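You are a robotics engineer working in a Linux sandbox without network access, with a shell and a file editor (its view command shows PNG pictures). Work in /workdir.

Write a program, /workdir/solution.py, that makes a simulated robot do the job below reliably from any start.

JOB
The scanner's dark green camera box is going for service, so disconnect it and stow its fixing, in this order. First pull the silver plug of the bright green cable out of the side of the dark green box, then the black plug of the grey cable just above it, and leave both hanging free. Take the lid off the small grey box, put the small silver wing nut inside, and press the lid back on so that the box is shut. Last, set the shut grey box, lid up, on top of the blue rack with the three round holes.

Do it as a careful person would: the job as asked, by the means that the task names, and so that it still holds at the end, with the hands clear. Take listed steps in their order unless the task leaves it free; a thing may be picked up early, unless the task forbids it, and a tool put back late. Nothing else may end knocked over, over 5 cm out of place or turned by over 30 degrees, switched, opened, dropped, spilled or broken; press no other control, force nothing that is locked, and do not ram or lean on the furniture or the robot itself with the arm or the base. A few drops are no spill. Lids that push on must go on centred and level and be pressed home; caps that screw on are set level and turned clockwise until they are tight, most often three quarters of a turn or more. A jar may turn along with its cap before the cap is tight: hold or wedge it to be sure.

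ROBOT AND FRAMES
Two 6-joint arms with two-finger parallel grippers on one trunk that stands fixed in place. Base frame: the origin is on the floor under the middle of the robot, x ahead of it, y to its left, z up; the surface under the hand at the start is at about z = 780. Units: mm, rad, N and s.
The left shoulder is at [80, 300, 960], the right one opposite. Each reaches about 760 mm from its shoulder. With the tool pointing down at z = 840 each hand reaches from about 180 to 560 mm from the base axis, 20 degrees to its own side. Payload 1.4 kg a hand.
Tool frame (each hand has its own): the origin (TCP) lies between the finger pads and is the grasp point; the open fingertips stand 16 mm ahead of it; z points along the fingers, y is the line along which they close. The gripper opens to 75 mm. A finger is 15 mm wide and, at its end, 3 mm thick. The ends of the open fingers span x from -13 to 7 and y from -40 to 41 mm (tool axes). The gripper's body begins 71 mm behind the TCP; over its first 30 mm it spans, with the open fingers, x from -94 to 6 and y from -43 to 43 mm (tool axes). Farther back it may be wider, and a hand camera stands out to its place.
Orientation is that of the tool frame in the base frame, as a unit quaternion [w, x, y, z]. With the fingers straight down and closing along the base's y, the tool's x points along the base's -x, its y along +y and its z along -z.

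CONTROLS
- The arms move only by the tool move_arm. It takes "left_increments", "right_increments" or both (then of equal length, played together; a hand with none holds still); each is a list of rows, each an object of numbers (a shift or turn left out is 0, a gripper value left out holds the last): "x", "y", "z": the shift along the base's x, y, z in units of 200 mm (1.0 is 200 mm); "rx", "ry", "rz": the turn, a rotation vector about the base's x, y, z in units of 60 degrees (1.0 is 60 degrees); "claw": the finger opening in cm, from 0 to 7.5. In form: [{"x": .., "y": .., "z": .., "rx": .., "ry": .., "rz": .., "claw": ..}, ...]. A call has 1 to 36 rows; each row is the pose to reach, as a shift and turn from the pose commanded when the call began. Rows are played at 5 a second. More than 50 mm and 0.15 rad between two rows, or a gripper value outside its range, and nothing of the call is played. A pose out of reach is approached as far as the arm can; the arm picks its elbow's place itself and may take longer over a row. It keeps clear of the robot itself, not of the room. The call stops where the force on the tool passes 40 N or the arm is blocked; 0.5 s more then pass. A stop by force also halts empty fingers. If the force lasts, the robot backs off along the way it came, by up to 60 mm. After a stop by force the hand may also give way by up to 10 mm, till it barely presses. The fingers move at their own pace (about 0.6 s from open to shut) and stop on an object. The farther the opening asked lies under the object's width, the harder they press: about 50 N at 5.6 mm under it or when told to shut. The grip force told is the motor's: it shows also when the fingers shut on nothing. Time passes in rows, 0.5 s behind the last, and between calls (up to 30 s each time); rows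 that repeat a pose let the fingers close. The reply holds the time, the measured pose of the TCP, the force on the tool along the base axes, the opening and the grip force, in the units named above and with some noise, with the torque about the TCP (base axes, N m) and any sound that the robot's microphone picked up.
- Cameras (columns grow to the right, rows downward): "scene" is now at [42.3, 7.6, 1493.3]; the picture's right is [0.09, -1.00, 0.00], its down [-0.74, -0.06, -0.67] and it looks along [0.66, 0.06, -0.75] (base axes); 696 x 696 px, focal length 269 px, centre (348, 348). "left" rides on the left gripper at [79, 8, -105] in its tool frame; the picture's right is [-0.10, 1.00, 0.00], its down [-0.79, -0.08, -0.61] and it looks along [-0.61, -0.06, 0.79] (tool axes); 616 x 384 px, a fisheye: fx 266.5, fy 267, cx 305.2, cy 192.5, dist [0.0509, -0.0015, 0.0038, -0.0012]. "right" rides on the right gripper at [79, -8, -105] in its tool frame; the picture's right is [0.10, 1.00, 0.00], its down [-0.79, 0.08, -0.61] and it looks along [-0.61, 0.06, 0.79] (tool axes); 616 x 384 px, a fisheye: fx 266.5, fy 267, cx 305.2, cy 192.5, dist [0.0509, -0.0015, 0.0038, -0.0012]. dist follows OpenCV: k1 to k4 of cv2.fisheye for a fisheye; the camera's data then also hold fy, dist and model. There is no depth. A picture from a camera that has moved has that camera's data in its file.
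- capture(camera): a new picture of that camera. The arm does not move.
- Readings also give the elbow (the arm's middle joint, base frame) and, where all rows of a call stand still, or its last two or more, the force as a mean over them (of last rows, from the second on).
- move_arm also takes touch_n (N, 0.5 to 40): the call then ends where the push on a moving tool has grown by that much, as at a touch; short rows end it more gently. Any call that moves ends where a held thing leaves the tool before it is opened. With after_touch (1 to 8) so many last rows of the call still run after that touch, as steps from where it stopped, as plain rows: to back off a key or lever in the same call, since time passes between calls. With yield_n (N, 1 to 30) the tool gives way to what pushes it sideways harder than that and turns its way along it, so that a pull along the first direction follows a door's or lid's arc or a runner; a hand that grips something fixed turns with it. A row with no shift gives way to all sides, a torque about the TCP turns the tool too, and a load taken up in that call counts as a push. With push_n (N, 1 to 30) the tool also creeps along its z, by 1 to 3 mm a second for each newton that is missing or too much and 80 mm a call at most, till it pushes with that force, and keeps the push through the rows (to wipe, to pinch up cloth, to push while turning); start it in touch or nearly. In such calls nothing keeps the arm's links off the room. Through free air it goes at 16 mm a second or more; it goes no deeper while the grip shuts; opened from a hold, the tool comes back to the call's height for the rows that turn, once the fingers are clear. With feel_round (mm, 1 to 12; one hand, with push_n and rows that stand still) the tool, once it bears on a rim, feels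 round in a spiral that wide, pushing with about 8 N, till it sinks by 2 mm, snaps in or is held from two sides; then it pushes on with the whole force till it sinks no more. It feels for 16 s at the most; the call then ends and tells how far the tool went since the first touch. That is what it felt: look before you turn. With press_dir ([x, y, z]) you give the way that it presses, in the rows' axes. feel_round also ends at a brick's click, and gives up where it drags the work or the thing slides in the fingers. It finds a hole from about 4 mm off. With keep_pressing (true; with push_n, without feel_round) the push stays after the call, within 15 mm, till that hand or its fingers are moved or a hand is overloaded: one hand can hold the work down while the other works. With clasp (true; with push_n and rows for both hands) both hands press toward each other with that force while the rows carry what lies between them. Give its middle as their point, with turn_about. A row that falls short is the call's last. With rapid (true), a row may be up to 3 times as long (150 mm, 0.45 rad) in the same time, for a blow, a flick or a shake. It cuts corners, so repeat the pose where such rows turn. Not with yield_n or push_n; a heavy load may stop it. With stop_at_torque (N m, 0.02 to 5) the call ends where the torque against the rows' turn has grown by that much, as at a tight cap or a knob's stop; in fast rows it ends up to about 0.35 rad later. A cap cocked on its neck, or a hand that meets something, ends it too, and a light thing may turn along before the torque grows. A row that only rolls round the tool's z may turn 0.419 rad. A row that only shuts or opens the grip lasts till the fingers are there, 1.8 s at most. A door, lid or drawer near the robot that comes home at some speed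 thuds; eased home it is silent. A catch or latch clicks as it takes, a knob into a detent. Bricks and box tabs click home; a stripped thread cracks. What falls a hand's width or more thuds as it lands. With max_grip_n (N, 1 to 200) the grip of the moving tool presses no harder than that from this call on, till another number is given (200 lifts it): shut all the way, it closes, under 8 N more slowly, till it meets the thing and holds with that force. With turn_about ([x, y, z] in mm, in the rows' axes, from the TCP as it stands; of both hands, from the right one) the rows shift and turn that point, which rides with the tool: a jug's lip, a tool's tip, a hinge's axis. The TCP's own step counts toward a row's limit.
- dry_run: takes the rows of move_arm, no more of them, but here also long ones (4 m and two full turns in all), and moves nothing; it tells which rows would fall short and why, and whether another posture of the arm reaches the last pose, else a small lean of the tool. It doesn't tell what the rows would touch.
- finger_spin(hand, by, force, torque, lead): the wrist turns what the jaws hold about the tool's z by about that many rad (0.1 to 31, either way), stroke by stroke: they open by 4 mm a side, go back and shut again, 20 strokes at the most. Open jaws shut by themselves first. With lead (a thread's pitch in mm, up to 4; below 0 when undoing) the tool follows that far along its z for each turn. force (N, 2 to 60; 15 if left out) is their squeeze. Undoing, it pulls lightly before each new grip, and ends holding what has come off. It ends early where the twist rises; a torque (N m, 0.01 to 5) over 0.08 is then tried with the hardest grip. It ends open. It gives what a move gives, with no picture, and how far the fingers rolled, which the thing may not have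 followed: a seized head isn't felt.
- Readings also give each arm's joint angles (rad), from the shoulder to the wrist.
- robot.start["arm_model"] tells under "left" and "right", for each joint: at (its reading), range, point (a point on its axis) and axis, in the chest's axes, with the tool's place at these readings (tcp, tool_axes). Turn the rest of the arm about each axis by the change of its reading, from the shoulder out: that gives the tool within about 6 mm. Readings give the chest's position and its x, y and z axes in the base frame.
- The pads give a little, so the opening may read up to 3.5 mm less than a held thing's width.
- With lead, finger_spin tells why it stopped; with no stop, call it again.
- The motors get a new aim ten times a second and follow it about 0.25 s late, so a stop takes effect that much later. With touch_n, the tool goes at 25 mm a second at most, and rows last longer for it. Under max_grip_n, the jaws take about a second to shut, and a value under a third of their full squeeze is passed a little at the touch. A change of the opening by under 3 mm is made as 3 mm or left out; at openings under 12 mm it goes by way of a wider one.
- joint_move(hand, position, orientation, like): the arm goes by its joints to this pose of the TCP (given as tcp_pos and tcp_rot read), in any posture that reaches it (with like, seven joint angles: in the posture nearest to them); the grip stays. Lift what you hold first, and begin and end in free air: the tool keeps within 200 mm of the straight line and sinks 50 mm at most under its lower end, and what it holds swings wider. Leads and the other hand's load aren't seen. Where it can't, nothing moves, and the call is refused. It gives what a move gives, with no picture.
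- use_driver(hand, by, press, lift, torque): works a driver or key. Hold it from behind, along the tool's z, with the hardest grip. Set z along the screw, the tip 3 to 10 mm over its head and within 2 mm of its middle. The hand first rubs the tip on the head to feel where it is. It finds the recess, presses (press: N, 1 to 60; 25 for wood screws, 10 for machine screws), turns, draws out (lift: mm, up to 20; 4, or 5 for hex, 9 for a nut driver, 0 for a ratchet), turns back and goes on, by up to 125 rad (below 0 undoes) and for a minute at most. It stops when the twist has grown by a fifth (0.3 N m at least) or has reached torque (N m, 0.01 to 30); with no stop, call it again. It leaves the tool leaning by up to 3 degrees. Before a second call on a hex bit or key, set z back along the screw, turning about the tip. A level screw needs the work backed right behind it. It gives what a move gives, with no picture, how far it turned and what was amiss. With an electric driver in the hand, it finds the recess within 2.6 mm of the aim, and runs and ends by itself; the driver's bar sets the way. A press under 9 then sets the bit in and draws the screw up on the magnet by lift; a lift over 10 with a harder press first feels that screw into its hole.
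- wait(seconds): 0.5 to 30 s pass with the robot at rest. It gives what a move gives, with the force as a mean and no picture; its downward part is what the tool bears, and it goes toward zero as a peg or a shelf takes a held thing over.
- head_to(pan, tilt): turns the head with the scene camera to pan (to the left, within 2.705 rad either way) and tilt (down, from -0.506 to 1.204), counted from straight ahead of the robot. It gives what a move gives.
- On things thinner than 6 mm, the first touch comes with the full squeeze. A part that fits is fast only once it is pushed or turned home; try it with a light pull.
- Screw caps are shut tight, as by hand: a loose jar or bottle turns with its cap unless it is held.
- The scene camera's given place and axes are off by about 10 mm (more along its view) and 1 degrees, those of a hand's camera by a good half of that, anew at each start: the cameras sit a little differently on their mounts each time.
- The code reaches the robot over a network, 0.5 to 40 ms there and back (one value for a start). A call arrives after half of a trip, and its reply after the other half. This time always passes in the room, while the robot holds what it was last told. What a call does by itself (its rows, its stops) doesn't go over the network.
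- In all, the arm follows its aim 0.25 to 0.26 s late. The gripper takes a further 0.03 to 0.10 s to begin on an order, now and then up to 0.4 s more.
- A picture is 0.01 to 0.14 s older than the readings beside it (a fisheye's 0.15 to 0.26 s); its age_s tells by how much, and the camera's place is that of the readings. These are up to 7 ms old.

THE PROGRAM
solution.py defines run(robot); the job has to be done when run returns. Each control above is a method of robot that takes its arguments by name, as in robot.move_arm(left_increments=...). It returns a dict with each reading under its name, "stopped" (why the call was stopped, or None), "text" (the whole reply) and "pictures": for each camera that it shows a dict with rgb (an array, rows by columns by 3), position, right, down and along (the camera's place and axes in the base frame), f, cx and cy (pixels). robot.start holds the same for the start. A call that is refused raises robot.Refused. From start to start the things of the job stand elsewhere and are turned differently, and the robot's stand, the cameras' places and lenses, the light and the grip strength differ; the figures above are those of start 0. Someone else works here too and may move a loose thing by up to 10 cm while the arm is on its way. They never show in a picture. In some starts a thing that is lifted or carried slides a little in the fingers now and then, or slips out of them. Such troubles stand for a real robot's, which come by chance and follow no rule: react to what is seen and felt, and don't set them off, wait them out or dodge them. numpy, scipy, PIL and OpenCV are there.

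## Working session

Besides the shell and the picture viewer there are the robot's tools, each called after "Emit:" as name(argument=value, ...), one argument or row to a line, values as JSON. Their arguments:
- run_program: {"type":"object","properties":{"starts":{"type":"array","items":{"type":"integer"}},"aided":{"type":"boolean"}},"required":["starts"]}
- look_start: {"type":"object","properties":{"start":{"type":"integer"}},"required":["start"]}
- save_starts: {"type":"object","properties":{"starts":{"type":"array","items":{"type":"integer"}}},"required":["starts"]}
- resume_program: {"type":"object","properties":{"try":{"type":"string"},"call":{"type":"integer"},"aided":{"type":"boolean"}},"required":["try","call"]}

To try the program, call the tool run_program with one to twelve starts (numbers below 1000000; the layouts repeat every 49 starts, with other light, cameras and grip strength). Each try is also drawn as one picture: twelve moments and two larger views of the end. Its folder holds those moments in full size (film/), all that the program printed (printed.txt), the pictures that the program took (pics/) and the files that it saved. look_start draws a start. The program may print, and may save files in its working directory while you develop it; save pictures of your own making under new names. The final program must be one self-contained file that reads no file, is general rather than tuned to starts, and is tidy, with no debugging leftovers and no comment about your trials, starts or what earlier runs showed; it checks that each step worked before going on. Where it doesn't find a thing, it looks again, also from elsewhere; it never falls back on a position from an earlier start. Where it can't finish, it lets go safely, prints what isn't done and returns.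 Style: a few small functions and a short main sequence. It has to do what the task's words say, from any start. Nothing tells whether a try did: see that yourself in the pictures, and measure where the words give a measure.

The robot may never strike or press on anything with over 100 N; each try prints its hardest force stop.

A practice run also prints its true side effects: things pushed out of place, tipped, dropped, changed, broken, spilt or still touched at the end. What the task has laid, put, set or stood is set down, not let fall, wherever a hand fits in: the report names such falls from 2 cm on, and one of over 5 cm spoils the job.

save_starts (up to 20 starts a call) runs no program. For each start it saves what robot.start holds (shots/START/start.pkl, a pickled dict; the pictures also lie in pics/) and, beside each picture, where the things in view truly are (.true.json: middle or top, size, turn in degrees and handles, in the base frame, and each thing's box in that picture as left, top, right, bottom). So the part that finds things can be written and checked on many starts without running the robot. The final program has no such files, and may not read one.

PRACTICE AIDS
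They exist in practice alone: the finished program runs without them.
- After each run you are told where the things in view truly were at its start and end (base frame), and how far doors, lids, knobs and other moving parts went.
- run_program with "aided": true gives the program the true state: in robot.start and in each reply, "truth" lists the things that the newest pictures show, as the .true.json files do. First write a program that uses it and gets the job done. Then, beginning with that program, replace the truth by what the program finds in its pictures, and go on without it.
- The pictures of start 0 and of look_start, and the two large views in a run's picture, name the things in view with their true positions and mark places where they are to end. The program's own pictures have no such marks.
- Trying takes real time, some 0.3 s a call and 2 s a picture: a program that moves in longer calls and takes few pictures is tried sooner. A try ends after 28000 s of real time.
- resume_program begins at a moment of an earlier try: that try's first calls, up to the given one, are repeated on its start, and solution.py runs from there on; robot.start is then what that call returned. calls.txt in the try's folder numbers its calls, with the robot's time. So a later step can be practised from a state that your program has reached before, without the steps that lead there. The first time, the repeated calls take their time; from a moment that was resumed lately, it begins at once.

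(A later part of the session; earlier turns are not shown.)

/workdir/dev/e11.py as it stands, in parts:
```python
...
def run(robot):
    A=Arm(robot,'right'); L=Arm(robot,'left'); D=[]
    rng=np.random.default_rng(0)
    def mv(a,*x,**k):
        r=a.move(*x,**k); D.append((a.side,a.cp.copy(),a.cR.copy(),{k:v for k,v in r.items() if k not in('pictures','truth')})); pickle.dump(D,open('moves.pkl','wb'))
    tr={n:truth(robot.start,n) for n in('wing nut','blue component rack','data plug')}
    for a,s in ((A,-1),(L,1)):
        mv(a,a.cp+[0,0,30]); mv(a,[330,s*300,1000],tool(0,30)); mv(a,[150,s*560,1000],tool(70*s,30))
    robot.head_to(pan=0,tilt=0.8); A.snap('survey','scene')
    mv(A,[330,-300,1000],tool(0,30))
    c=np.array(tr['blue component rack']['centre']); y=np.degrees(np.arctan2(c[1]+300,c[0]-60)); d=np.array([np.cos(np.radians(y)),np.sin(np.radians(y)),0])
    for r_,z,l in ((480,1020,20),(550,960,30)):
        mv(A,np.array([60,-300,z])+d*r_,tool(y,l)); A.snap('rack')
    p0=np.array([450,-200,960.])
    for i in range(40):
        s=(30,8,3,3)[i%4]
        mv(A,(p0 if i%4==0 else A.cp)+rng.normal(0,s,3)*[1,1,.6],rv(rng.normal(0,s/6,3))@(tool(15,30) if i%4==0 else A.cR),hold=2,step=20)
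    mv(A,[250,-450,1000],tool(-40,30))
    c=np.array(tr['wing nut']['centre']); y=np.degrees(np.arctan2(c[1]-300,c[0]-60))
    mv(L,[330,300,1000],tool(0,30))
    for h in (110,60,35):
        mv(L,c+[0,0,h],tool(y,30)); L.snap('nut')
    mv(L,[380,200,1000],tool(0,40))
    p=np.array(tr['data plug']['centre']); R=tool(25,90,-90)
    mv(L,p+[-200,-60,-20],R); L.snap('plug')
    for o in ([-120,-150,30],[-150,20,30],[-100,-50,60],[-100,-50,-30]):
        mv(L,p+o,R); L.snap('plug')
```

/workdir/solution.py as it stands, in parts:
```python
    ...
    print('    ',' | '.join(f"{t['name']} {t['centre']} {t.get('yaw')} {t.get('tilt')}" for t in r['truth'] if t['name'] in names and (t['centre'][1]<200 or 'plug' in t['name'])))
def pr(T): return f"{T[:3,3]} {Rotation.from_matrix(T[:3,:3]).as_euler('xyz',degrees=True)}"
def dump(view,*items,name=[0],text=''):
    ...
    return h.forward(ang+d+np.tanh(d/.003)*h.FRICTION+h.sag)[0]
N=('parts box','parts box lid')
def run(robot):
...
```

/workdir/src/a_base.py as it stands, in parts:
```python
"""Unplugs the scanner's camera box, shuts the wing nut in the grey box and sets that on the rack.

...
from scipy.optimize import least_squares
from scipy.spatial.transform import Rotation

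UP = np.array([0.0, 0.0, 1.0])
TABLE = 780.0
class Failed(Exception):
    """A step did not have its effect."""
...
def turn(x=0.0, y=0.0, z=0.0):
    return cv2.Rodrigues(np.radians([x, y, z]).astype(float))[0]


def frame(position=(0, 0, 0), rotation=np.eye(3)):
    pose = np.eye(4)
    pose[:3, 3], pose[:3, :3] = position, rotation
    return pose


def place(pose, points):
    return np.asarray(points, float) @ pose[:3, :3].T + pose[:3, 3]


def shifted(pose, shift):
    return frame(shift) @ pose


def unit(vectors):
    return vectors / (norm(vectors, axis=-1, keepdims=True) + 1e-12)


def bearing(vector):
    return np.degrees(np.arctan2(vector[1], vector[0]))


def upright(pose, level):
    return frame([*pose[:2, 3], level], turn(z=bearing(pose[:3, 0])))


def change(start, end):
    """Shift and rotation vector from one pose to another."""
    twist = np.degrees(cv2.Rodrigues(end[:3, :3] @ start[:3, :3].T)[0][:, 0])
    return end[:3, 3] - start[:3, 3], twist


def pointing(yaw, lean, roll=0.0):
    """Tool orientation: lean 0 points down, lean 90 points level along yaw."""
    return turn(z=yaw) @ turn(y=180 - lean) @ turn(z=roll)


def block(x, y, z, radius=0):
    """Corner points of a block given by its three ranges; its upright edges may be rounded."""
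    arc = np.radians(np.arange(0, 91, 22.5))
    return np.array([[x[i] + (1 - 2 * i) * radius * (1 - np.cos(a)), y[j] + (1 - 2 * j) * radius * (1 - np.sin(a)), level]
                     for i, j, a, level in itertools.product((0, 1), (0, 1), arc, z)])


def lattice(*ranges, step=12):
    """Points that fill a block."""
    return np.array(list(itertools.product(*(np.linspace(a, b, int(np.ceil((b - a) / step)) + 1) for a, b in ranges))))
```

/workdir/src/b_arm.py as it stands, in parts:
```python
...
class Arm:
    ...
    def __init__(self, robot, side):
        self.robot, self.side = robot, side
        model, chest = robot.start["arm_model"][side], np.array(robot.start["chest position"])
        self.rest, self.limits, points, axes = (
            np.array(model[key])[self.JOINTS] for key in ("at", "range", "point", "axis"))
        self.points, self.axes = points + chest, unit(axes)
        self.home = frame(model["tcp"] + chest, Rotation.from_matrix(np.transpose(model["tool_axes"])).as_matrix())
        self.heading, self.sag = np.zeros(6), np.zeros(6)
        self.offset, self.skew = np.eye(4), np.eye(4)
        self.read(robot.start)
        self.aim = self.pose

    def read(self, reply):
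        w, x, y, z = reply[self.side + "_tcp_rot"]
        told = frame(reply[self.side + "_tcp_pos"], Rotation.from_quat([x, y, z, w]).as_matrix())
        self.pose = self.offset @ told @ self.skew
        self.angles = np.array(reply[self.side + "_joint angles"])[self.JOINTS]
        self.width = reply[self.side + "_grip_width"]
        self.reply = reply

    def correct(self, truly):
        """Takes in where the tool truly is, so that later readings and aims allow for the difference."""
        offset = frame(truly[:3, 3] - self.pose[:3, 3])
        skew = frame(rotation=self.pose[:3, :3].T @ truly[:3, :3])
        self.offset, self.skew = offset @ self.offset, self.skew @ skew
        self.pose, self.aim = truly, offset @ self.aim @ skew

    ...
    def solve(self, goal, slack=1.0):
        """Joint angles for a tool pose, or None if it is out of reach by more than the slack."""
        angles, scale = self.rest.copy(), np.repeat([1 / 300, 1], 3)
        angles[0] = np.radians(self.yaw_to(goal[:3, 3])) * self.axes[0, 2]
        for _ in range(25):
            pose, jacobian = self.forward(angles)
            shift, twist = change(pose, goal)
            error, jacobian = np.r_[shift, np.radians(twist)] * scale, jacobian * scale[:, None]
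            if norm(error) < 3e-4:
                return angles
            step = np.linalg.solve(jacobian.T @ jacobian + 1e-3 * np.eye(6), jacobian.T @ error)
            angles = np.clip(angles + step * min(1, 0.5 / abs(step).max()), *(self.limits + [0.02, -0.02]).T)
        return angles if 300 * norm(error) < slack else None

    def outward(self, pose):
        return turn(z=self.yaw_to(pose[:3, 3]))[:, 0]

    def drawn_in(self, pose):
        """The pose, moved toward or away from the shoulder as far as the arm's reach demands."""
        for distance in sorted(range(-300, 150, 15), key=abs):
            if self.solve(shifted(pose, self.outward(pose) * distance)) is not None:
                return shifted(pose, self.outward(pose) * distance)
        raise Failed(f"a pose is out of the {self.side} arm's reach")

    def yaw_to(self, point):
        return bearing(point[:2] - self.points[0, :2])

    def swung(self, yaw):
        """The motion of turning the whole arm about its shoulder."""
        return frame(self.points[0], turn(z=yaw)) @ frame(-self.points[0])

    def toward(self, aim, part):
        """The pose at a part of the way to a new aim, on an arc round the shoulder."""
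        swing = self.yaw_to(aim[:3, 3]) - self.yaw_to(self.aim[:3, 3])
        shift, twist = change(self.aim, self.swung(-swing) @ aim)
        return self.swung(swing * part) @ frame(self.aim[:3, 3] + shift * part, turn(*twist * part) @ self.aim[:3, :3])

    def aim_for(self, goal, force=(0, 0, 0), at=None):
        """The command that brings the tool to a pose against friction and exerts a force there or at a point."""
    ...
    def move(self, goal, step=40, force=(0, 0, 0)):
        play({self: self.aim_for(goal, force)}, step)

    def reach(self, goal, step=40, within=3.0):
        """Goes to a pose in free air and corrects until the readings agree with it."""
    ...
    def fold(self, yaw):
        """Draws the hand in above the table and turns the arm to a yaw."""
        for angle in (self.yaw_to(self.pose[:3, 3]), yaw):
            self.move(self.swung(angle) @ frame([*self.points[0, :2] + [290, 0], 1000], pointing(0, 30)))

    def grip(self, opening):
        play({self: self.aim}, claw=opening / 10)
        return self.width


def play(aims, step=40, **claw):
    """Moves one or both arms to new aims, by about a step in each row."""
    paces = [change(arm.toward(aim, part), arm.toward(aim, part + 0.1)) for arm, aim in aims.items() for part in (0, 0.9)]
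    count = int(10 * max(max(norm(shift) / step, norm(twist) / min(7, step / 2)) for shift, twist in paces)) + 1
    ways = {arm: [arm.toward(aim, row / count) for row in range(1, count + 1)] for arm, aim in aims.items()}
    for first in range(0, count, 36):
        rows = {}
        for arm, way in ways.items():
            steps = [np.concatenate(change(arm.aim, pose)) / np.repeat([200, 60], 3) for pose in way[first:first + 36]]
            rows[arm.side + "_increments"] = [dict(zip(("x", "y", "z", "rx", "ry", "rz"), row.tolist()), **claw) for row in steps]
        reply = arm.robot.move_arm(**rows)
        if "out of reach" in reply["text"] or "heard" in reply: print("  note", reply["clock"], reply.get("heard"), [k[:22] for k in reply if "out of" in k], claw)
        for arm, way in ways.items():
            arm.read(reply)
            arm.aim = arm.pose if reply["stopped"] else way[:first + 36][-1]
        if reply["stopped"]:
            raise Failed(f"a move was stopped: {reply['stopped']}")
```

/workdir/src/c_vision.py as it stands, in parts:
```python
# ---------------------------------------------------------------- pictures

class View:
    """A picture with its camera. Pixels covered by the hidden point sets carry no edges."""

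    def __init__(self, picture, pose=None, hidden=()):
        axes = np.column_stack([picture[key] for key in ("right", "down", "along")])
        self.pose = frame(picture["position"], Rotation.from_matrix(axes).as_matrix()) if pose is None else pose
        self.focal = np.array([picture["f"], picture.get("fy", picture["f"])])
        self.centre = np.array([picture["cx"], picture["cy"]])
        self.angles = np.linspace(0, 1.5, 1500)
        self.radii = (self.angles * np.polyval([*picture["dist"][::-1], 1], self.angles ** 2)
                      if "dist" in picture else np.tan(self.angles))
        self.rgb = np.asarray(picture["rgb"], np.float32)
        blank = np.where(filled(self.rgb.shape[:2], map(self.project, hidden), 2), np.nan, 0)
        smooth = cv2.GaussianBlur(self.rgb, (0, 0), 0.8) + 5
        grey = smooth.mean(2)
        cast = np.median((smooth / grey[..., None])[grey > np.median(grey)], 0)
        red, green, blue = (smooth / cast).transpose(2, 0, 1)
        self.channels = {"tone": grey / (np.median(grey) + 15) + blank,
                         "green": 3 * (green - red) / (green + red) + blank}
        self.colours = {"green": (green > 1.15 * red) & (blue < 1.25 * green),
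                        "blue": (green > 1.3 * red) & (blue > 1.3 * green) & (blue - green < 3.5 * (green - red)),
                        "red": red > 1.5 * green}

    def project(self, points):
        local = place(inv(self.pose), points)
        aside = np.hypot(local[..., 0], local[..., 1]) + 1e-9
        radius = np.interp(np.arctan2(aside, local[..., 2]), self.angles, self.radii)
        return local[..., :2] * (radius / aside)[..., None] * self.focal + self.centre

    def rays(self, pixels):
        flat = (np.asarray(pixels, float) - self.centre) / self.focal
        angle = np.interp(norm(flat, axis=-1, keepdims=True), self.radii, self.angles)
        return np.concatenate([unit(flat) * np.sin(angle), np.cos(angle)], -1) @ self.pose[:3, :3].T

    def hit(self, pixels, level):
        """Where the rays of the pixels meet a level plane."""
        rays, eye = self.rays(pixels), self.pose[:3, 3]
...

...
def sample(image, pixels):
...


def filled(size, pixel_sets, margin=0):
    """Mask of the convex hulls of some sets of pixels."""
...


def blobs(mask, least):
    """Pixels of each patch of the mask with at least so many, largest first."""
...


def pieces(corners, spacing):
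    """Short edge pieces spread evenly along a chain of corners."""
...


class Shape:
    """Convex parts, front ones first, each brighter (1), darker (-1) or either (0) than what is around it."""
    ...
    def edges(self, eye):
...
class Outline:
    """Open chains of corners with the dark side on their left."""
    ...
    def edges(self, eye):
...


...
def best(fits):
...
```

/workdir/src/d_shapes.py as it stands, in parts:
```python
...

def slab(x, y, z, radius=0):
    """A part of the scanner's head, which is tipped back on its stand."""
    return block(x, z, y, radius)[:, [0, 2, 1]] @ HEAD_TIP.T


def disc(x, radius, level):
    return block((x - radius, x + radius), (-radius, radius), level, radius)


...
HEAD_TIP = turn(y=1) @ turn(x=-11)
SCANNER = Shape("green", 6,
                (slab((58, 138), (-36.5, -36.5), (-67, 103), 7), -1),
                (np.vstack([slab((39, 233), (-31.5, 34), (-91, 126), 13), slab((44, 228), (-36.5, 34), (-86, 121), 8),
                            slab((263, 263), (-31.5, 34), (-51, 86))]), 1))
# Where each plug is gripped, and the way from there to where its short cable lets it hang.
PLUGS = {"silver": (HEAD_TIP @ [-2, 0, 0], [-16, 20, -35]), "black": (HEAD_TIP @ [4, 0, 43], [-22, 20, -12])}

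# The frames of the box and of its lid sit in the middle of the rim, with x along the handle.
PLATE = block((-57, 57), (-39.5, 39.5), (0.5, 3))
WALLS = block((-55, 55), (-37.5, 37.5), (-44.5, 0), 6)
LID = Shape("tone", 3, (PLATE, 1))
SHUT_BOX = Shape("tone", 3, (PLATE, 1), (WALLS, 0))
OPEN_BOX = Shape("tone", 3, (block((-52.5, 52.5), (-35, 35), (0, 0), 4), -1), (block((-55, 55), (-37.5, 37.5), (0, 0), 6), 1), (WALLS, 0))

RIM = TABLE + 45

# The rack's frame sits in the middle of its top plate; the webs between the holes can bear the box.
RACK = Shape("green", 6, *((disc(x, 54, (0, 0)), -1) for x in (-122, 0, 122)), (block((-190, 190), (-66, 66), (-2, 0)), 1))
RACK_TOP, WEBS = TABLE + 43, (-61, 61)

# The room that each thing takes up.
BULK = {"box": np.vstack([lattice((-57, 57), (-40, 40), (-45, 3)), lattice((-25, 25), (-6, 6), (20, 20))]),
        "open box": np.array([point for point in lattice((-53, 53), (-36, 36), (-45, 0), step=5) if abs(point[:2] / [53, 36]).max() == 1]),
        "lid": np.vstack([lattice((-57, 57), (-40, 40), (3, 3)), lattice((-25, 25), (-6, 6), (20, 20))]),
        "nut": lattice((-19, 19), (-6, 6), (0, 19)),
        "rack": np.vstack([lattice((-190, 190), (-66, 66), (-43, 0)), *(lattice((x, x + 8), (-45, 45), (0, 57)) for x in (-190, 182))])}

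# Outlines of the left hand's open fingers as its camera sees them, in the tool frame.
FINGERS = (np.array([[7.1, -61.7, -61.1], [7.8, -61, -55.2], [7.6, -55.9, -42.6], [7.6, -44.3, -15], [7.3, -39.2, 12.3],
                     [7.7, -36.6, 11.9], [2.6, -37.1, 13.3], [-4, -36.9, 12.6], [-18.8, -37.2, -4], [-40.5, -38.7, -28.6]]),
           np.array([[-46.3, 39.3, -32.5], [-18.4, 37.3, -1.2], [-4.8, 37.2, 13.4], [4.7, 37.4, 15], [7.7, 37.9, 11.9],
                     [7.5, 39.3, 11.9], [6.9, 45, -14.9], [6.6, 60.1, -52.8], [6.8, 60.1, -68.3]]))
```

View /workdir/pics/m1.png

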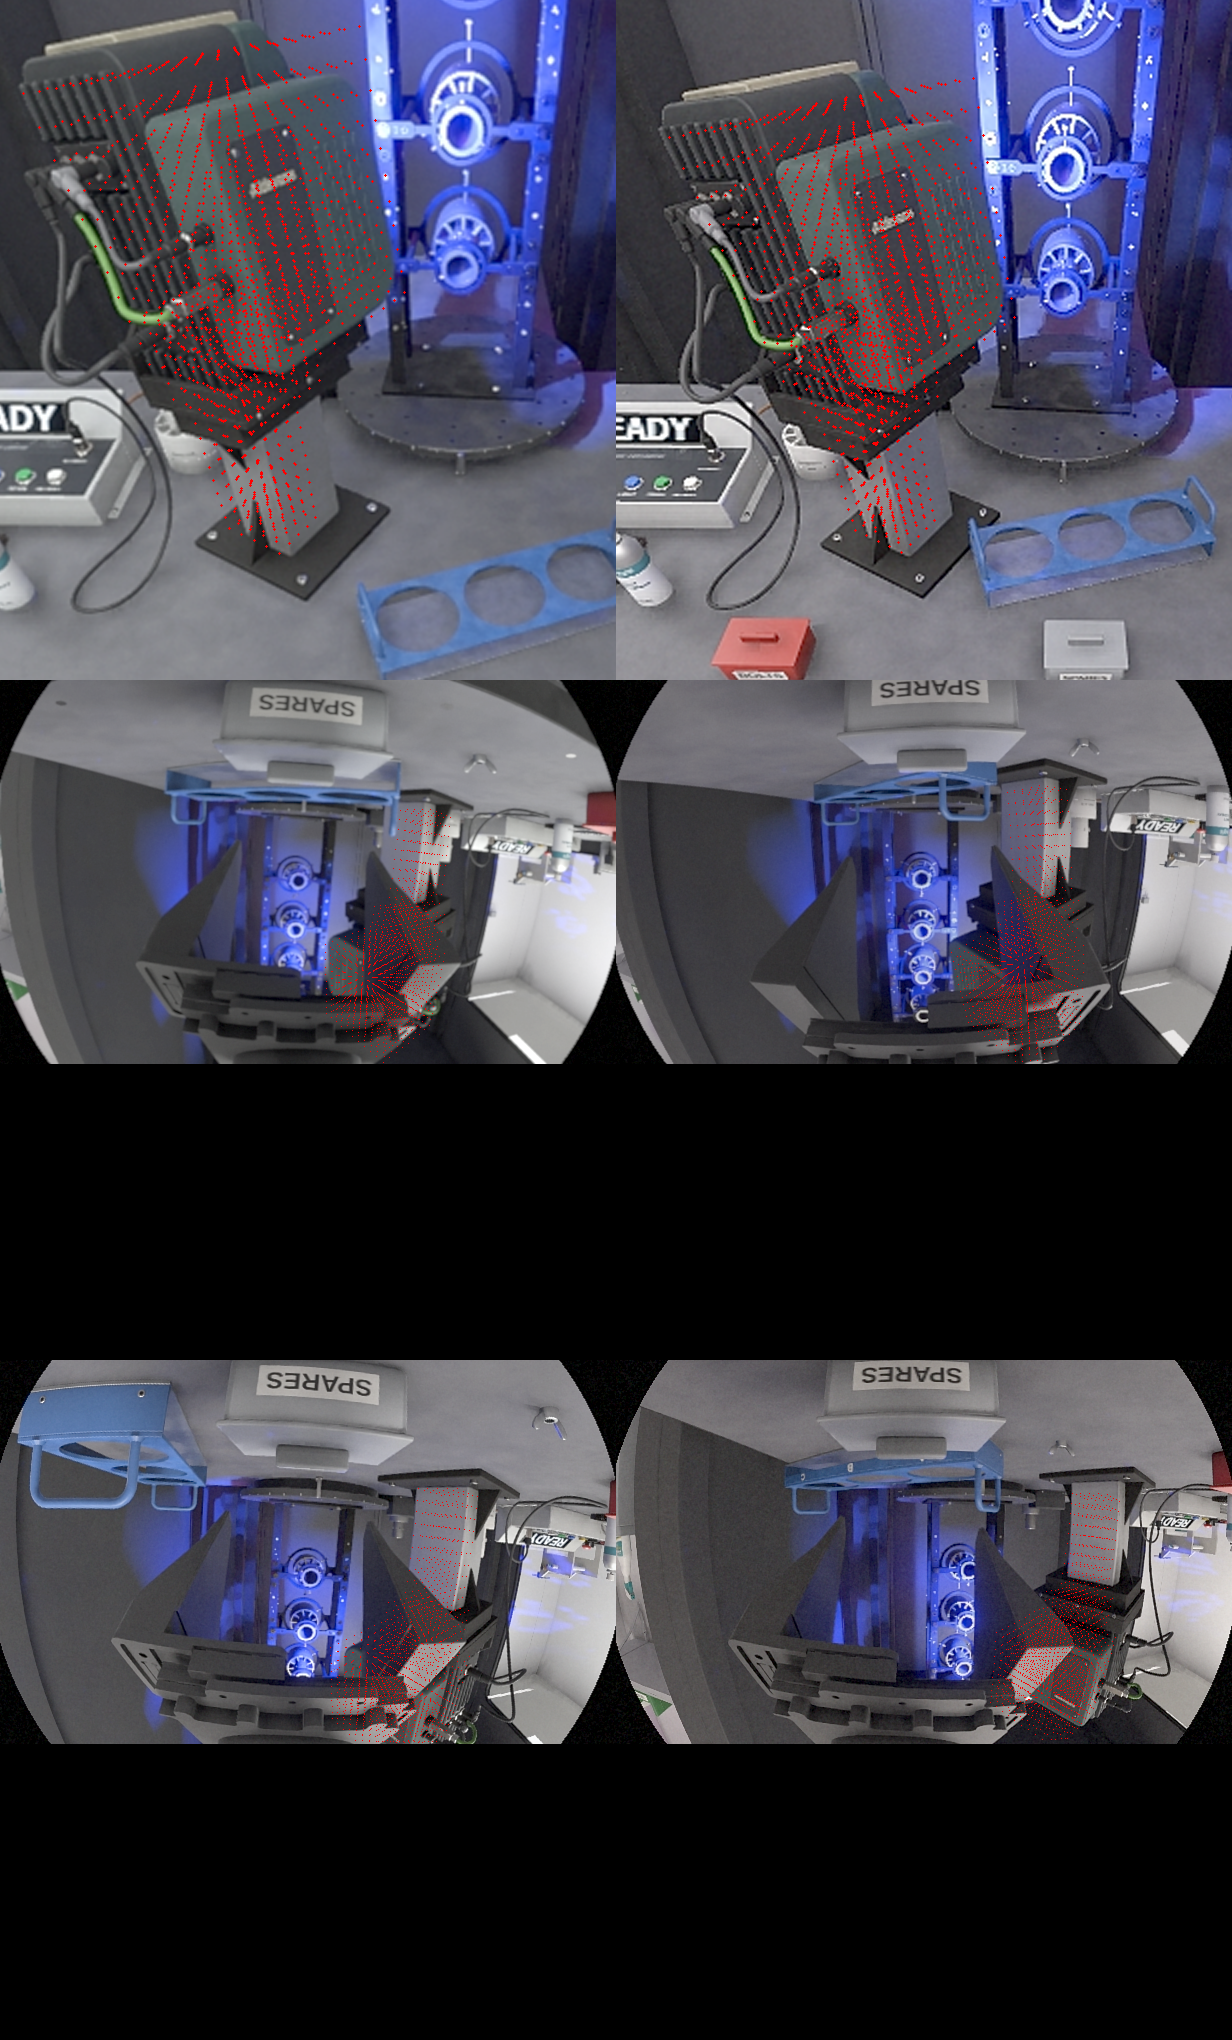

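```bash
cd /workdir; cp -r src dev/src_v2; python3 - <<'E'
import re
def sub(f,a,b,n=1):
    s=open(f).read(); assert a in s,(f,a); open(f,'w').write(s.replace(a,b) if n==0 else s.replace(a,b,n))
sub('src/a_base.py','from scipy.spatial.transform','from scipy.spatial import cKDTree\nfrom scipy.spatial.transform')
sub('src/a_base.py','''def unit(vectors):''','''def raised(pose, height):
    return shifted(pose, UP * height)


def unit(vectors):''')
f='src/b_arm.py'
sub(f,'''        told = frame(''','''        self.told = frame(''')
sub(f,'self.offset @ told @','self.offset @ self.told @')
s=open(f).read(); s=re.sub(r'        if "out of reach" in reply.*\n','',s); open(f,'w').write(s)
sub(f,'''    def toward(self, aim, part):
        """The pose at a part of the way to a new aim, on an arc round the shoulder."""
        swing = self.yaw_to(aim[:3, 3]) - self.yaw_to(self.aim[:3, 3])
        shift, twist = change(self.aim, self.swung(-swing) @ aim)
        return self.swung(swing * part) @ frame(self.aim[:3, 3] + shift * part, turn(*twist * part) @ self.aim[:3, :3])
''','''    def between(self, start, end, part):
        """The pose at a part of the way from one to another, on an arc round the shoulder."""
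        swing = self.yaw_to(end[:3, 3]) - self.yaw_to(start[:3, 3])
        shift, twist = change(start, self.swung(-swing) @ end)
        return self.swung(swing * part) @ frame(start[:3, 3] + shift * part, turn(*twist * part) @ start[:3, :3])
''')
sub(f,'''    paces = [change(arm.toward(aim, part), arm.toward(aim, part + 0.1)) for arm, aim in aims.items() for part in (0, 0.9)]''',
'''    paces = [change(arm.between(arm.aim, aim, part), arm.between(arm.aim, aim, part + 0.1))
             for arm, aim in aims.items() for part in (0, 0.9)]''')
sub(f,'arm.toward(aim, row / count)','arm.between(arm.aim, aim, row / count)')
sub(f,'''    def outward(self, pose):
        return turn(z=self.yaw_to(pose[:3, 3]))[:, 0]

    def drawn_in(self, pose):
        """The pose, moved toward or away from the shoulder as far as the arm's reach demands."""
        for distance in sorted(range(-300, 150, 15), key=abs):
            if self.solve(shifted(pose, self.outward(pose) * distance)) is not None:
                return shifted(pose, self.outward(pose) * distance)
''','''    def strain(self, pose):
        """A cost that grows as the arm is stretched or cramped and as the wrist is bent aside."""
        stretch = norm(place(pose, self.wrist) - [*self.points[0, :2], self.points[1, 2]])
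        aside = turn(z=self.yaw_to(pose[:3, 3]))[:, 1] @ pose[:3, [0, 2]]
        return 100 / max(min(535 - stretch, stretch - 170), 2) + 5 * aside @ aside

    def within_reach(self, pose):
        """The pose, moved toward or away from the shoulder as far as the arm's reach demands."""
        outward = turn(z=self.yaw_to(pose[:3, 3]))[:, 0]
        for distance in sorted(range(-300, 150, 15), key=abs):
            if self.solve(shifted(pose, outward * distance)) is not None:
                return shifted(pose, outward * distance)
''')
sub(f,'''        self.heading, self.sag =''','''        self.wrist = place(inv(self.home), self.points[3])
        self.heading, self.sag =''')
f='src/d_shapes.py'
s=open(f).read(); a=s.index('# The frames of the box and'); b=s.index('# Outlines of the left')
s=s[:a]+'''# The frames of the box and of its lid sit in the middle of the rim, with x along the handle.
RIM = TABLE + 45
PLATE = block((-57, 57), (-39.5, 39.5), (0.5, 3))
WALLS = block((-55, 55), (-37.5, 37.5), (-44.5, 0), 8)
LID = Thing("lid", Shape("tone", 3, (PLATE, 1)), TABLE + 5,
            lattice((-57, 57), (-40, 40), (-5, 3)), lattice((-25, 25), (-6, 6), (20, 20)))
SHUT_BOX = Thing("box", Shape("tone", 3, (PLATE, 1), (WALLS, 0)), RIM, LID.bulk, lattice((-55, 55), (-38, 38), (-45, -15)))
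OPEN_BOX = Thing("open box", Shape("tone", 3, (block((-52.5, 52.5), (-35, 35), (0, 0), 6), -1),
                                   (block((-55, 55), (-37.5, 37.5), (0, 0), 8), 1), (WALLS, 0)), RIM,
                 [point for point in lattice((-55, 55), (-38, 38), (-45, 0), step=6) if abs(point[:2] / [55, 38]).max() == 1])
NUT = Thing("wing nut", None, TABLE, lattice((-19, 19), (-6, 6), (0, 19)))

# The rack's frame sits in the middle of its top plate; the webs between the holes can bear the box.
RACK = Thing("rack", Shape("green", 6, *((disc(x, 54), -1) for x in (-122, 0, 122)), (block((-190, 190), (-66, 66), (-2, 0)), 1)),
             TABLE + 43, lattice((-190, 190), (-66, 66), (-43, 0)), *(lattice((x, x + 8), (-45, 45), (0, 57)) for x in (-190, 182)))
WEBS = (-61, 61)

'''+s[b:]+'''# The gripper's body, the wrist and the camera.
PALM = np.vstack([lattice((-94, 6), (-60, 60), (-100, -71), step=30), lattice((-90, 0), (-40, 40), (-275, -125), step=40),
                  lattice((64, 94), (-23, 23), (-120, -90), step=25)])


def gripper(opening=75):
    """The room that a hand takes up."""
    outlines = [pieces(finger - [0, np.sign(finger[0, 1]) * (75 - opening) / 2, 0], 8)[:, 0] for finger in FINGERS]
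    return np.vstack([PALM, *outlines])
'''
s=s.replace('''def disc(x, radius, level):
    return block((x - radius, x + radius), (-radius, radius), level, radius)
''','''def disc(x, radius):
    return block((x - radius, x + radius), (-radius, radius), (0, 0), radius)
''').replace('''def slab(''','''class Thing:
    """A thing's name, its outline, the level of its frame as it stands on the table, and the room it takes up."""

    def __init__(self, name, shape, level, *bulk):
        self.name, self.shape, self.level, self.bulk = name, shape, level, np.vstack(bulk)


def slab(''').replace('''# Where each plug''','''SCANNER_BULK = np.vstack([lattice((20, 265), (-37, 170), (-91, 130), step=20) @ HEAD_TIP.T,
                          lattice((30, 245), (20, 190), (-200, -91), step=20), lattice((85, 190), (60, 170), (-446, -200), step=20)])
# Where each plug''')
open(f,'w').write(s)
E
cat > src/e_hand.py <<'E'
# ---------------------------------------------------------------- hands

class Hand(Arm):
    """An arm with its load and its camera, whose place on the gripper is found from the open fingers in its picture."""

    def __init__(self, robot, side):
        super().__init__(robot, side)
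        self.sign = 1 if side == "left" else -1
        self.fingers = [finger[::self.sign] * [1, self.sign, 1] for finger in FINGERS]
        self.load, self.held = None, np.eye(4)
        picture = robot.start["pictures"][side]
        self.mount = inv(self.pose) @ View(picture).pose
        self.camera, self.certainty = self.mount, 0.0
        self.calibrate(picture)

    def calibrate(self, picture):
        fingers, certainty = fit(View(picture, self.mount), Outline(self.fingers), np.eye(4), (5, 5, 5, 0.5, 0.5, 0.5))
        if certainty > self.certainty:
            self.camera, self.certainty = inv(fingers) @ self.mount, certainty

    def look(self):
        """A new view, in which the fingers are blanked."""
        self.read(self.robot.wait(seconds=0.5))
        picture = self.robot.capture(camera=self.side)["pictures"][self.side]
        if self.width > 74.5 and self.certainty < 0.9:
            self.calibrate(picture)
        fingers = [finger - [0, np.sign(finger[0, 1]) * (75 - self.width) / 2, 0] for finger in self.fingers]
        return View(picture, self.pose @ self.camera).without(*(place(self.pose, finger) for finger in fingers))

    def sight(self, thing, pose, spread):
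        """Looks at a thing that should have the given pose, and learns from it where the hand truly is."""
        seen, quality = fit(self.look(), thing.shape, pose, (spread,) * 3 + (spread / 3,) * 3)
        truly = pose @ inv(seen) @ self.pose
        shift, twist = change(self.told, truly)
        if quality < 0.55 or norm(shift) > 55 or norm(twist) > 14:
            raise Failed(f"the {thing.name} is not where it was seen")
        self.correct(truly)

    def close_on(self, thing, held, widths):
        if not widths[0] < self.grip(0) < widths[1]:
            raise Failed(f"the fingers missed the {thing.name}")
        self.load, self.held = thing, held

    def check_load(self):
        """Makes sure that the load is still there, and sees how it lies in the fingers now."""
        if self.width < 1:
            raise Failed(f"the {self.load.name} slipped from the fingers")
        if self.load.shape:
            view = self.look()
            seen, quality = fit(view, self.load.shape, self.pose @ self.held, (2.5,) * 6)
            if quality > 0.6:
                self.held = inv(self.pose) @ seen
            return view.without(place(self.pose @ self.held, PLATE))

    def release(self, opening=75):
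        """Eases off, opens the fingers and draws them out."""
        self.move(self.pose)
        self.grip(opening)
        self.load = None
        self.move(self.within_reach(raised(self.pose @ frame([0, 0, -20]), 50)), 15)


E
cat > src/f_table.py <<'E'
# ---------------------------------------------------------------- finding things

class Surface:
    """The table in a view: where it is bare, its outline, and each pixel's tone against the table's."""

    def __init__(self, view, seeds):
        tone = np.log(np.nan_to_num(view.channels["tone"], nan=1e-3)).astype(np.float32)
        even = cv2.morphologyEx(tone, cv2.MORPH_GRADIENT, np.ones((3, 3))) < 0.1
        even &= ~view.colours["blue"] & ~view.colours["red"] & np.isfinite(view.channels["tone"])
        labels = cv2.connectedComponents(cv2.erode(np.uint8(even), np.ones((3, 3))), connectivity=4)[1]
        votes = np.bincount(map_coordinates(labels, view.project(seeds).T[::-1], order=0), minlength=2)
        self.view, self.bare = view, labels == 1 + np.argmax(votes[1:])
        self.whole = filled(self.bare.shape, [np.argwhere(self.bare)[:, ::-1]])
        self.tone = tone - cv2.blur(tone * self.bare, (91, 91)) / (cv2.blur(np.float32(self.bare), (91, 91)) + 1e-6)

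    def beside(self, poses):
        """Mask of the table without the things that have been found."""
        return self.whole & ~filled(self.whole.shape, [self.view.project(place(poses[thing], thing.bulk)) for thing in poses], 3)

    def guesses(self, thing, found):
        colours = self.view.colours
        mask = colours["blue"] if thing is RACK else self.beside(found) & (self.tone > 0.22) & ~colours["red"]
        for patch in blobs(cv2.morphologyEx(np.uint8(mask), cv2.MORPH_CLOSE, np.ones((3, 3))), 100):
            guess, size = footprint(self.view.hit(patch, thing.level))
            if 0.5 < size / np.ptp(thing.bulk[:, 0]) < 2.5:
                yield from (guess @ frame(rotation=turn(z=angle)) for angle in ((0,) if thing is RACK else (0, 90)))

    def locate(self, things, known):
        """Poses of all the things standing on the table, or None; each is first sought where it is known to have been."""
        found = {}
        for thing in things:
            fits, spread = [], np.ptp(thing.bulk[:, 0]) / 10
            for guess in itertools.chain([upright(known[thing], thing.level)] if thing in known else [], self.guesses(thing, found)):
                fits.append(fit(self.view, thing.shape, guess, (spread, spread, 1, 0.5, 0.5, 10)))
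                if fits[-1][1] > 0.8:
                    break
            pose, quality = best(fits)
            if quality < 0.55:
                return None
            found[thing] = upright(pose, thing.level)
        return found

    def others(self, found):
        """What else is on the table: poses of the specks that may be the nut, and points over the larger patches."""
        specks, clutter = [], [np.empty((0, 3))]
        rest = cv2.morphologyEx(np.uint8(self.beside(found) & ~self.bare), cv2.MORPH_OPEN, np.ones((5, 5)))
        for patch in sorted(blobs(rest, 20), key=lambda patch: -np.ptp(sample(self.tone, patch))):
            tones, (pose, size) = sample(self.tone, patch), footprint(self.view.hit(patch, TABLE + 8))
            if np.ptp(tones) > 0.4 and size > 80:
                clutter += [self.view.hit(patch[::7], TABLE) + UP * height for height in (0, 25, 50, 70)]
            elif np.ptp(tones) > 0.35 and tones.min() < -0.12 and size > 20:
                specks.append(upright(pose, TABLE))
        return specks, np.vstack(clutter)

    def spots(self):
        """Places on the bare table, well away from its edges."""
        points = lattice((150, 750), (-700, 700), (TABLE, TABLE), step=25)
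        around = points + [[80 * turn(z=angle)[:, 0]] for angle in range(0, 360, 45)]
        inside = sample(np.float32(self.whole), self.view.project(around)) > 0.5
        return points[inside.all(0) & (sample(np.float32(self.bare), self.view.project(points)) > 0.5)]


def footprint(points):
    """Pose and length of the least rectangle round level points."""
    middle, sides, angle = cv2.minAreaRect(np.float32(points[:, :2]))
    return frame([*middle, points[0, 2]], turn(z=angle + 90 * (sides[1] > sides[0]))), max(sides)


def find_scanner(view):
    for patch in blobs(view.colours["green"], 1500):
        ray = view.rays(patch.mean(0))
        distance = np.sqrt(27000 / len(patch)) * view.focal[0] / (ray @ view.pose[:3, 2]) ** 1.5
        middles = [frame(view.pose[:3, 3] + ray * distance, turn(z=bearing(ray) - angle)) for angle in (20, 45, 70)]
        pose, quality = best(fit(view, SCANNER, middle @ frame([-125, 5, -35]), (20, 20, 15, 0.5, 0.5, 8)) for middle in middles)
        if quality > 0.55:
            return pose
    return None


def find_nut(view, near, span):
    """Pose of the nut near a point, by its dark bore and the wings on either side (along x), and how plain the bore is."""
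    light = np.log(cv2.GaussianBlur(view.rgb, (0, 0), 1) + 10) + 0 * view.channels["tone"][..., None]

    def at(points, colour):
        return sample(light[..., colour], view.project(points))

    def wings(yaw):
        return np.nan_to_num(abs([-0.5, 1, -0.5] @ at(bore + strips @ turn(z=yaw).T, 1))).mean()

    points = lattice((-span, span), (-span, span), (9, 9), step=1) + near
    ring = [turn(z=angle)[:, 0] for angle in range(0, 360, 45)]
    scores = np.sort(np.nan_to_num([at(points + 5 * out, 2) - at(points + 1.5 * out, 2) for out in ring]), 0)[:3].mean(0)
    scores *= unit(view.pose[:3, 3] - points)[:, 2] > 0.4
    bore = points[np.argmax(scores)]
    strips = np.array([[[side * (8 + step), y, 2.3 + 0.9 * step] for step in range(9) for side in (1, -1)] for y in (-2.4, 0, 2.4)])
    return frame(bore - 9 * UP, turn(z=max(range(0, 180, 4), key=wings))), scores.max()


E
git -C /workdir status >/dev/null 2>&1; rm src/g_plugs.py
cat > src/g_scene.py <<'E'
# ---------------------------------------------------------------- the scene

class Scene:
    """The robot and what it knows of the things round it, in the frame of its head camera."""

    def __init__(self, robot):
        self.robot, self.hands = robot, [Hand(robot, side) for side in ("left", "right")]
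        self.scanner, self.poses, self.specks = None, {}, []
        self.clutter = self.spots = np.empty((0, 3))
        self.loose = set()   # the plugs, the lid and the nut, once they have been taken from their places

    def nearest(self, pose):
        return min(self.hands, key=lambda hand: norm(hand.points[0] - pose[:3, 3]))

    def other(self, hand):
        return self.hands[hand is self.hands[0]]

    def ahead(self):
        """The direction that runs across the table, away from the robot."""
        return bearing(self.scanner[:3, 0]) + 30

    def look(self, pan, tilt=0.85):
        self.robot.head_to(pan=float(np.radians(pan)), tilt=tilt)
        self.robot.wait(seconds=0.5)
        return View(self.robot.capture(camera="scene")["pictures"]["scene"])

    def park(self, *hands):
        for hand in hands or self.hands:
            hand.fold(self.ahead() + 85 * hand.sign)
            hand.grip(75)

    def surfaces(self):
        """The table as the head sees it past the parked arms, then as each hand sees it."""
        seeds = place(frame(self.scanner[:3, 3] * [1, 1, 0], turn(z=self.ahead())), lattice((-280, -100), (-350, 0), (TABLE, TABLE)))
        self.park()
        for pan in (0, -15):
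            yield Surface(self.look(self.ahead() + pan), seeds)
        for hand in self.hands:
            hand.fold(hand.yaw_to(seeds.mean(0)) + 15 * hand.sign)
            view = hand.look()
            self.park(hand)
            yield Surface(view, seeds)

    def take_in(self, surface):
        """Notes where everything is, if the rack, the box and its lid are all to be seen."""
        found = (LID in self.loose and surface.locate((RACK, OPEN_BOX, LID), self.poses)) or surface.locate((RACK, SHUT_BOX), self.poses)
        if found:
            self.poses, self.spots, (self.specks, self.clutter) = found, surface.spots(), surface.others(found)
        return bool(found)

    def survey(self):
        if not any(self.take_in(surface) for surface in self.surfaces()):
            raise Failed("the box, its lid or the rack is not to be seen")

    def room(self, *ignored):
        things = [place(pose, thing.bulk) for thing, pose in self.poses.items() if thing not in ignored]
        specks = [place(speck, NUT.bulk * [1, 3, 1]) for speck in self.specks if NUT not in ignored]
        return Room(np.vstack([place(self.scanner, SCANNER_BULK), self.clutter, *things, *specks]))


class Room(cKDTree):
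    """Points of all that is in the way."""

    def crowding(self, pose, bulk):
        """A cost that grows as something comes close."""
        return 400 / (1 + self.query(place(pose, bulk), distance_upper_bound=80)[0].min(initial=80))

    def cheapest(self, plans, opening=75):
        """Picks among plans, each with a cost of its own, the (hand, pose) pairs it needs, and what to return for it."""
        bulk, lowest, choice = gripper(opening), np.inf, None
        for cost, stances, result in sorted(plans, key=lambda plan: plan[0]):
            for hand, pose in stances:
                cost += hand.strain(pose) + self.crowding(pose, bulk) if cost < lowest else 0
            if cost < lowest and all(hand.solve(raised(pose, up)) is not None for hand, pose in stances for up in (20, 0)):
                lowest, choice = cost, result
        if choice is None:
            raise Failed("it is out of reach")
        return choice


E
cat > src/h_moves.py <<'E'
# ---------------------------------------------------------------- handling

def handle(yaw, lean):
    """The tool's pose on the lid's handle: at its ends for yaw 90 or 270, across it for 0 or 180."""
    return frame([0, 0, 13], pointing(yaw, lean)) @ frame([0, 0, -11])


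def travel(scene, hand, goal):
    """Takes a hand and its load to a pose, no higher than it must to pass over the things on the way."""
    if abs(hand.yaw_to(hand.pose[:3, 3]) - scene.ahead() - 85 * hand.sign) < 5:
        hand.fold(hand.yaw_to(goal[:3, 3]))
    room, goal = scene.room(hand.load), hand.within_reach(goal)
    bulk = np.vstack([gripper(hand.width), place(hand.held, hand.load.bulk)]) if hand.load else gripper(hand.width)

    def ends(rise):
        level = max(hand.pose[2, 3], goal[2, 3]) + rise
        return [hand.within_reach(raised(pose, level - pose[2, 3] if hand.load else rise)) for pose in (hand.pose, goal)]

    def cost(rise):
        start, end = ends(rise)
        return rise / 3 + max(room.crowding(hand.between(start, end, part), bulk) for part in np.linspace(0, 1, 20))

    for pose in ends(min(range(0, 130, 15), key=cost)):
        hand.move(pose, 20 if hand.load else 40)
    hand.reach(goal, 20)


def take(scene, hand, thing, yaw, lean):
    """Grips the lid's handle."""
    pose = scene.poses[thing]
    travel(scene, hand, raised(pose @ handle(yaw, min(lean, 30)), 60))
    hand.sight(thing, pose, 12)
    hand.reach(hand.within_reach(raised(pose @ handle(yaw, min(lean, 40)), 30)), 20)
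    hand.sight(thing, pose, 4)
    hand.reach(raised(pose @ handle(yaw, lean), 20), 20)
    hand.reach(pose @ handle(yaw, lean), 8)
    hand.close_on(thing, inv(hand.pose) @ pose, (44, 54) if yaw % 180 else (6, 17))


def lift(scene, hand):
    """Lifts the lid that is on the box by its handle, and sees whether the box comes along."""
    box = scene.poses.get(SHUT_BOX, scene.poses.get(OPEN_BOX))
    hand.reach(hand.within_reach(raised(box @ inv(hand.held), 35)), 12)
    view = hand.check_load()
    left, behind = fit(view, OPEN_BOX.shape, box, (10, 10, 3, 1, 1, 5))
    along = fit(view, SHUT_BOX.shape, hand.pose @ hand.held, (1,) * 6)[1]
    if behind > max(along, 0.55):
        hand.load, scene.poses = LID, {RACK: scene.poses[RACK], OPEN_BOX: upright(left, RIM), LID: upright(left, RIM)}
        scene.loose.add(LID)
    else:
        hand.load, scene.poses = SHUT_BOX, {RACK: scene.poses[RACK], SHUT_BOX: box}
    return hand.load is SHUT_BOX


def set_down(scene, hand, pose):
    """Carries the load to a pose and lowers it until it bears."""
    travel(scene, hand, raised(pose @ inv(hand.held), 25))
    hand.check_load()
    hand.reach(raised(pose @ inv(hand.held), 12), 10)
    hand.move(pose @ inv(hand.held), 4, -2 * UP)
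    scene.poses[hand.load] = pose


def let_go(scene):
    """After a mishap: empty hands draw back, and what is still held is put back where it was."""
    for hand in sorted(scene.hands, key=lambda hand: bool(hand.load)):
        if hand.load and hand.grip(0) > 1:
            set_down(scene, hand, scene.poses[hand.load])
        if hand.pose[2, 3] < 980 or hand.pose[2, 3] > 1100:
            hand.release(min(hand.width + 25, 75))
        scene.park(hand)


E
cat > src/i_plugs.py <<'E'
# ---------------------------------------------------------------- the plugs

def see_scanner(scene):
    views = itertools.chain([View(scene.robot.start["pictures"]["scene"])], (scene.look(pan, 0.6) for pan in (0, 45, -45)))
    scene.scanner = next((pose for pose in map(find_scanner, views) if pose is not None), None)
    if scene.scanner is None:
        raise Failed("the camera box is not to be seen")


def unplug(scene, name):
    """Pulls a plug straight out of its socket and lets it go where its cable hangs slack."""
    (spot, slack), scanner = PLUGS[name], scene.scanner
    hand = scene.nearest(scanner)
    grasps = [frame(spot, turn(x=tip) @ pointing(48, 90, -90)) for tip in (-11, 0, 12)]
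    grasp = next((grasp for grasp in grasps if hand.solve(scanner @ grasp @ frame([0, 0, 25])) is not None), grasps[-1])
    if hand.pose[2, 3] < 1100:
        hand.fold(hand.yaw_to(place(scanner, [-10, -125, 0])))
    for standoff, spread in (([-10, -125, 0], 12), ([-32, -36, 7], 5)):
        hand.reach(scanner @ shifted(grasp, standoff))
        scanner, quality = fit(hand.look(), SCANNER, scanner, (spread,) * 3 + (spread / 4,) * 3)
        if quality < 0.45:
            raise Failed("the hand does not see the camera box")
    hand.grip(38)
    hand.reach(scanner @ grasp, 10)
    gripped, start, out = hand.grip(0) > 10, hand.pose, -scanner[:3, 0]
    freed = not gripped and name in scene.loose
    if gripped:
        scene.loose.add(name)
        for pull in range(0, 28, 3):
            hand.move(shifted(start, out * 18), 4, out * pull)
            if change(start, hand.pose)[0] @ out > 12:
                hand.move(shifted(start, scanner[:3, :3] @ slack), 10)
                freed = hand.width > 10 and norm(np.cross(change(start, hand.pose)[0], out)) > 12
                break
    hand.grip(38)
    hand.move(hand.pose @ frame([0, 0, -60]), 15)
    if not freed:
        raise Failed("the plug did not come out")


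E
cat > src/j_box.py <<'E'
# ---------------------------------------------------------------- the box and the nut

def brace(helper, gap=0.0):
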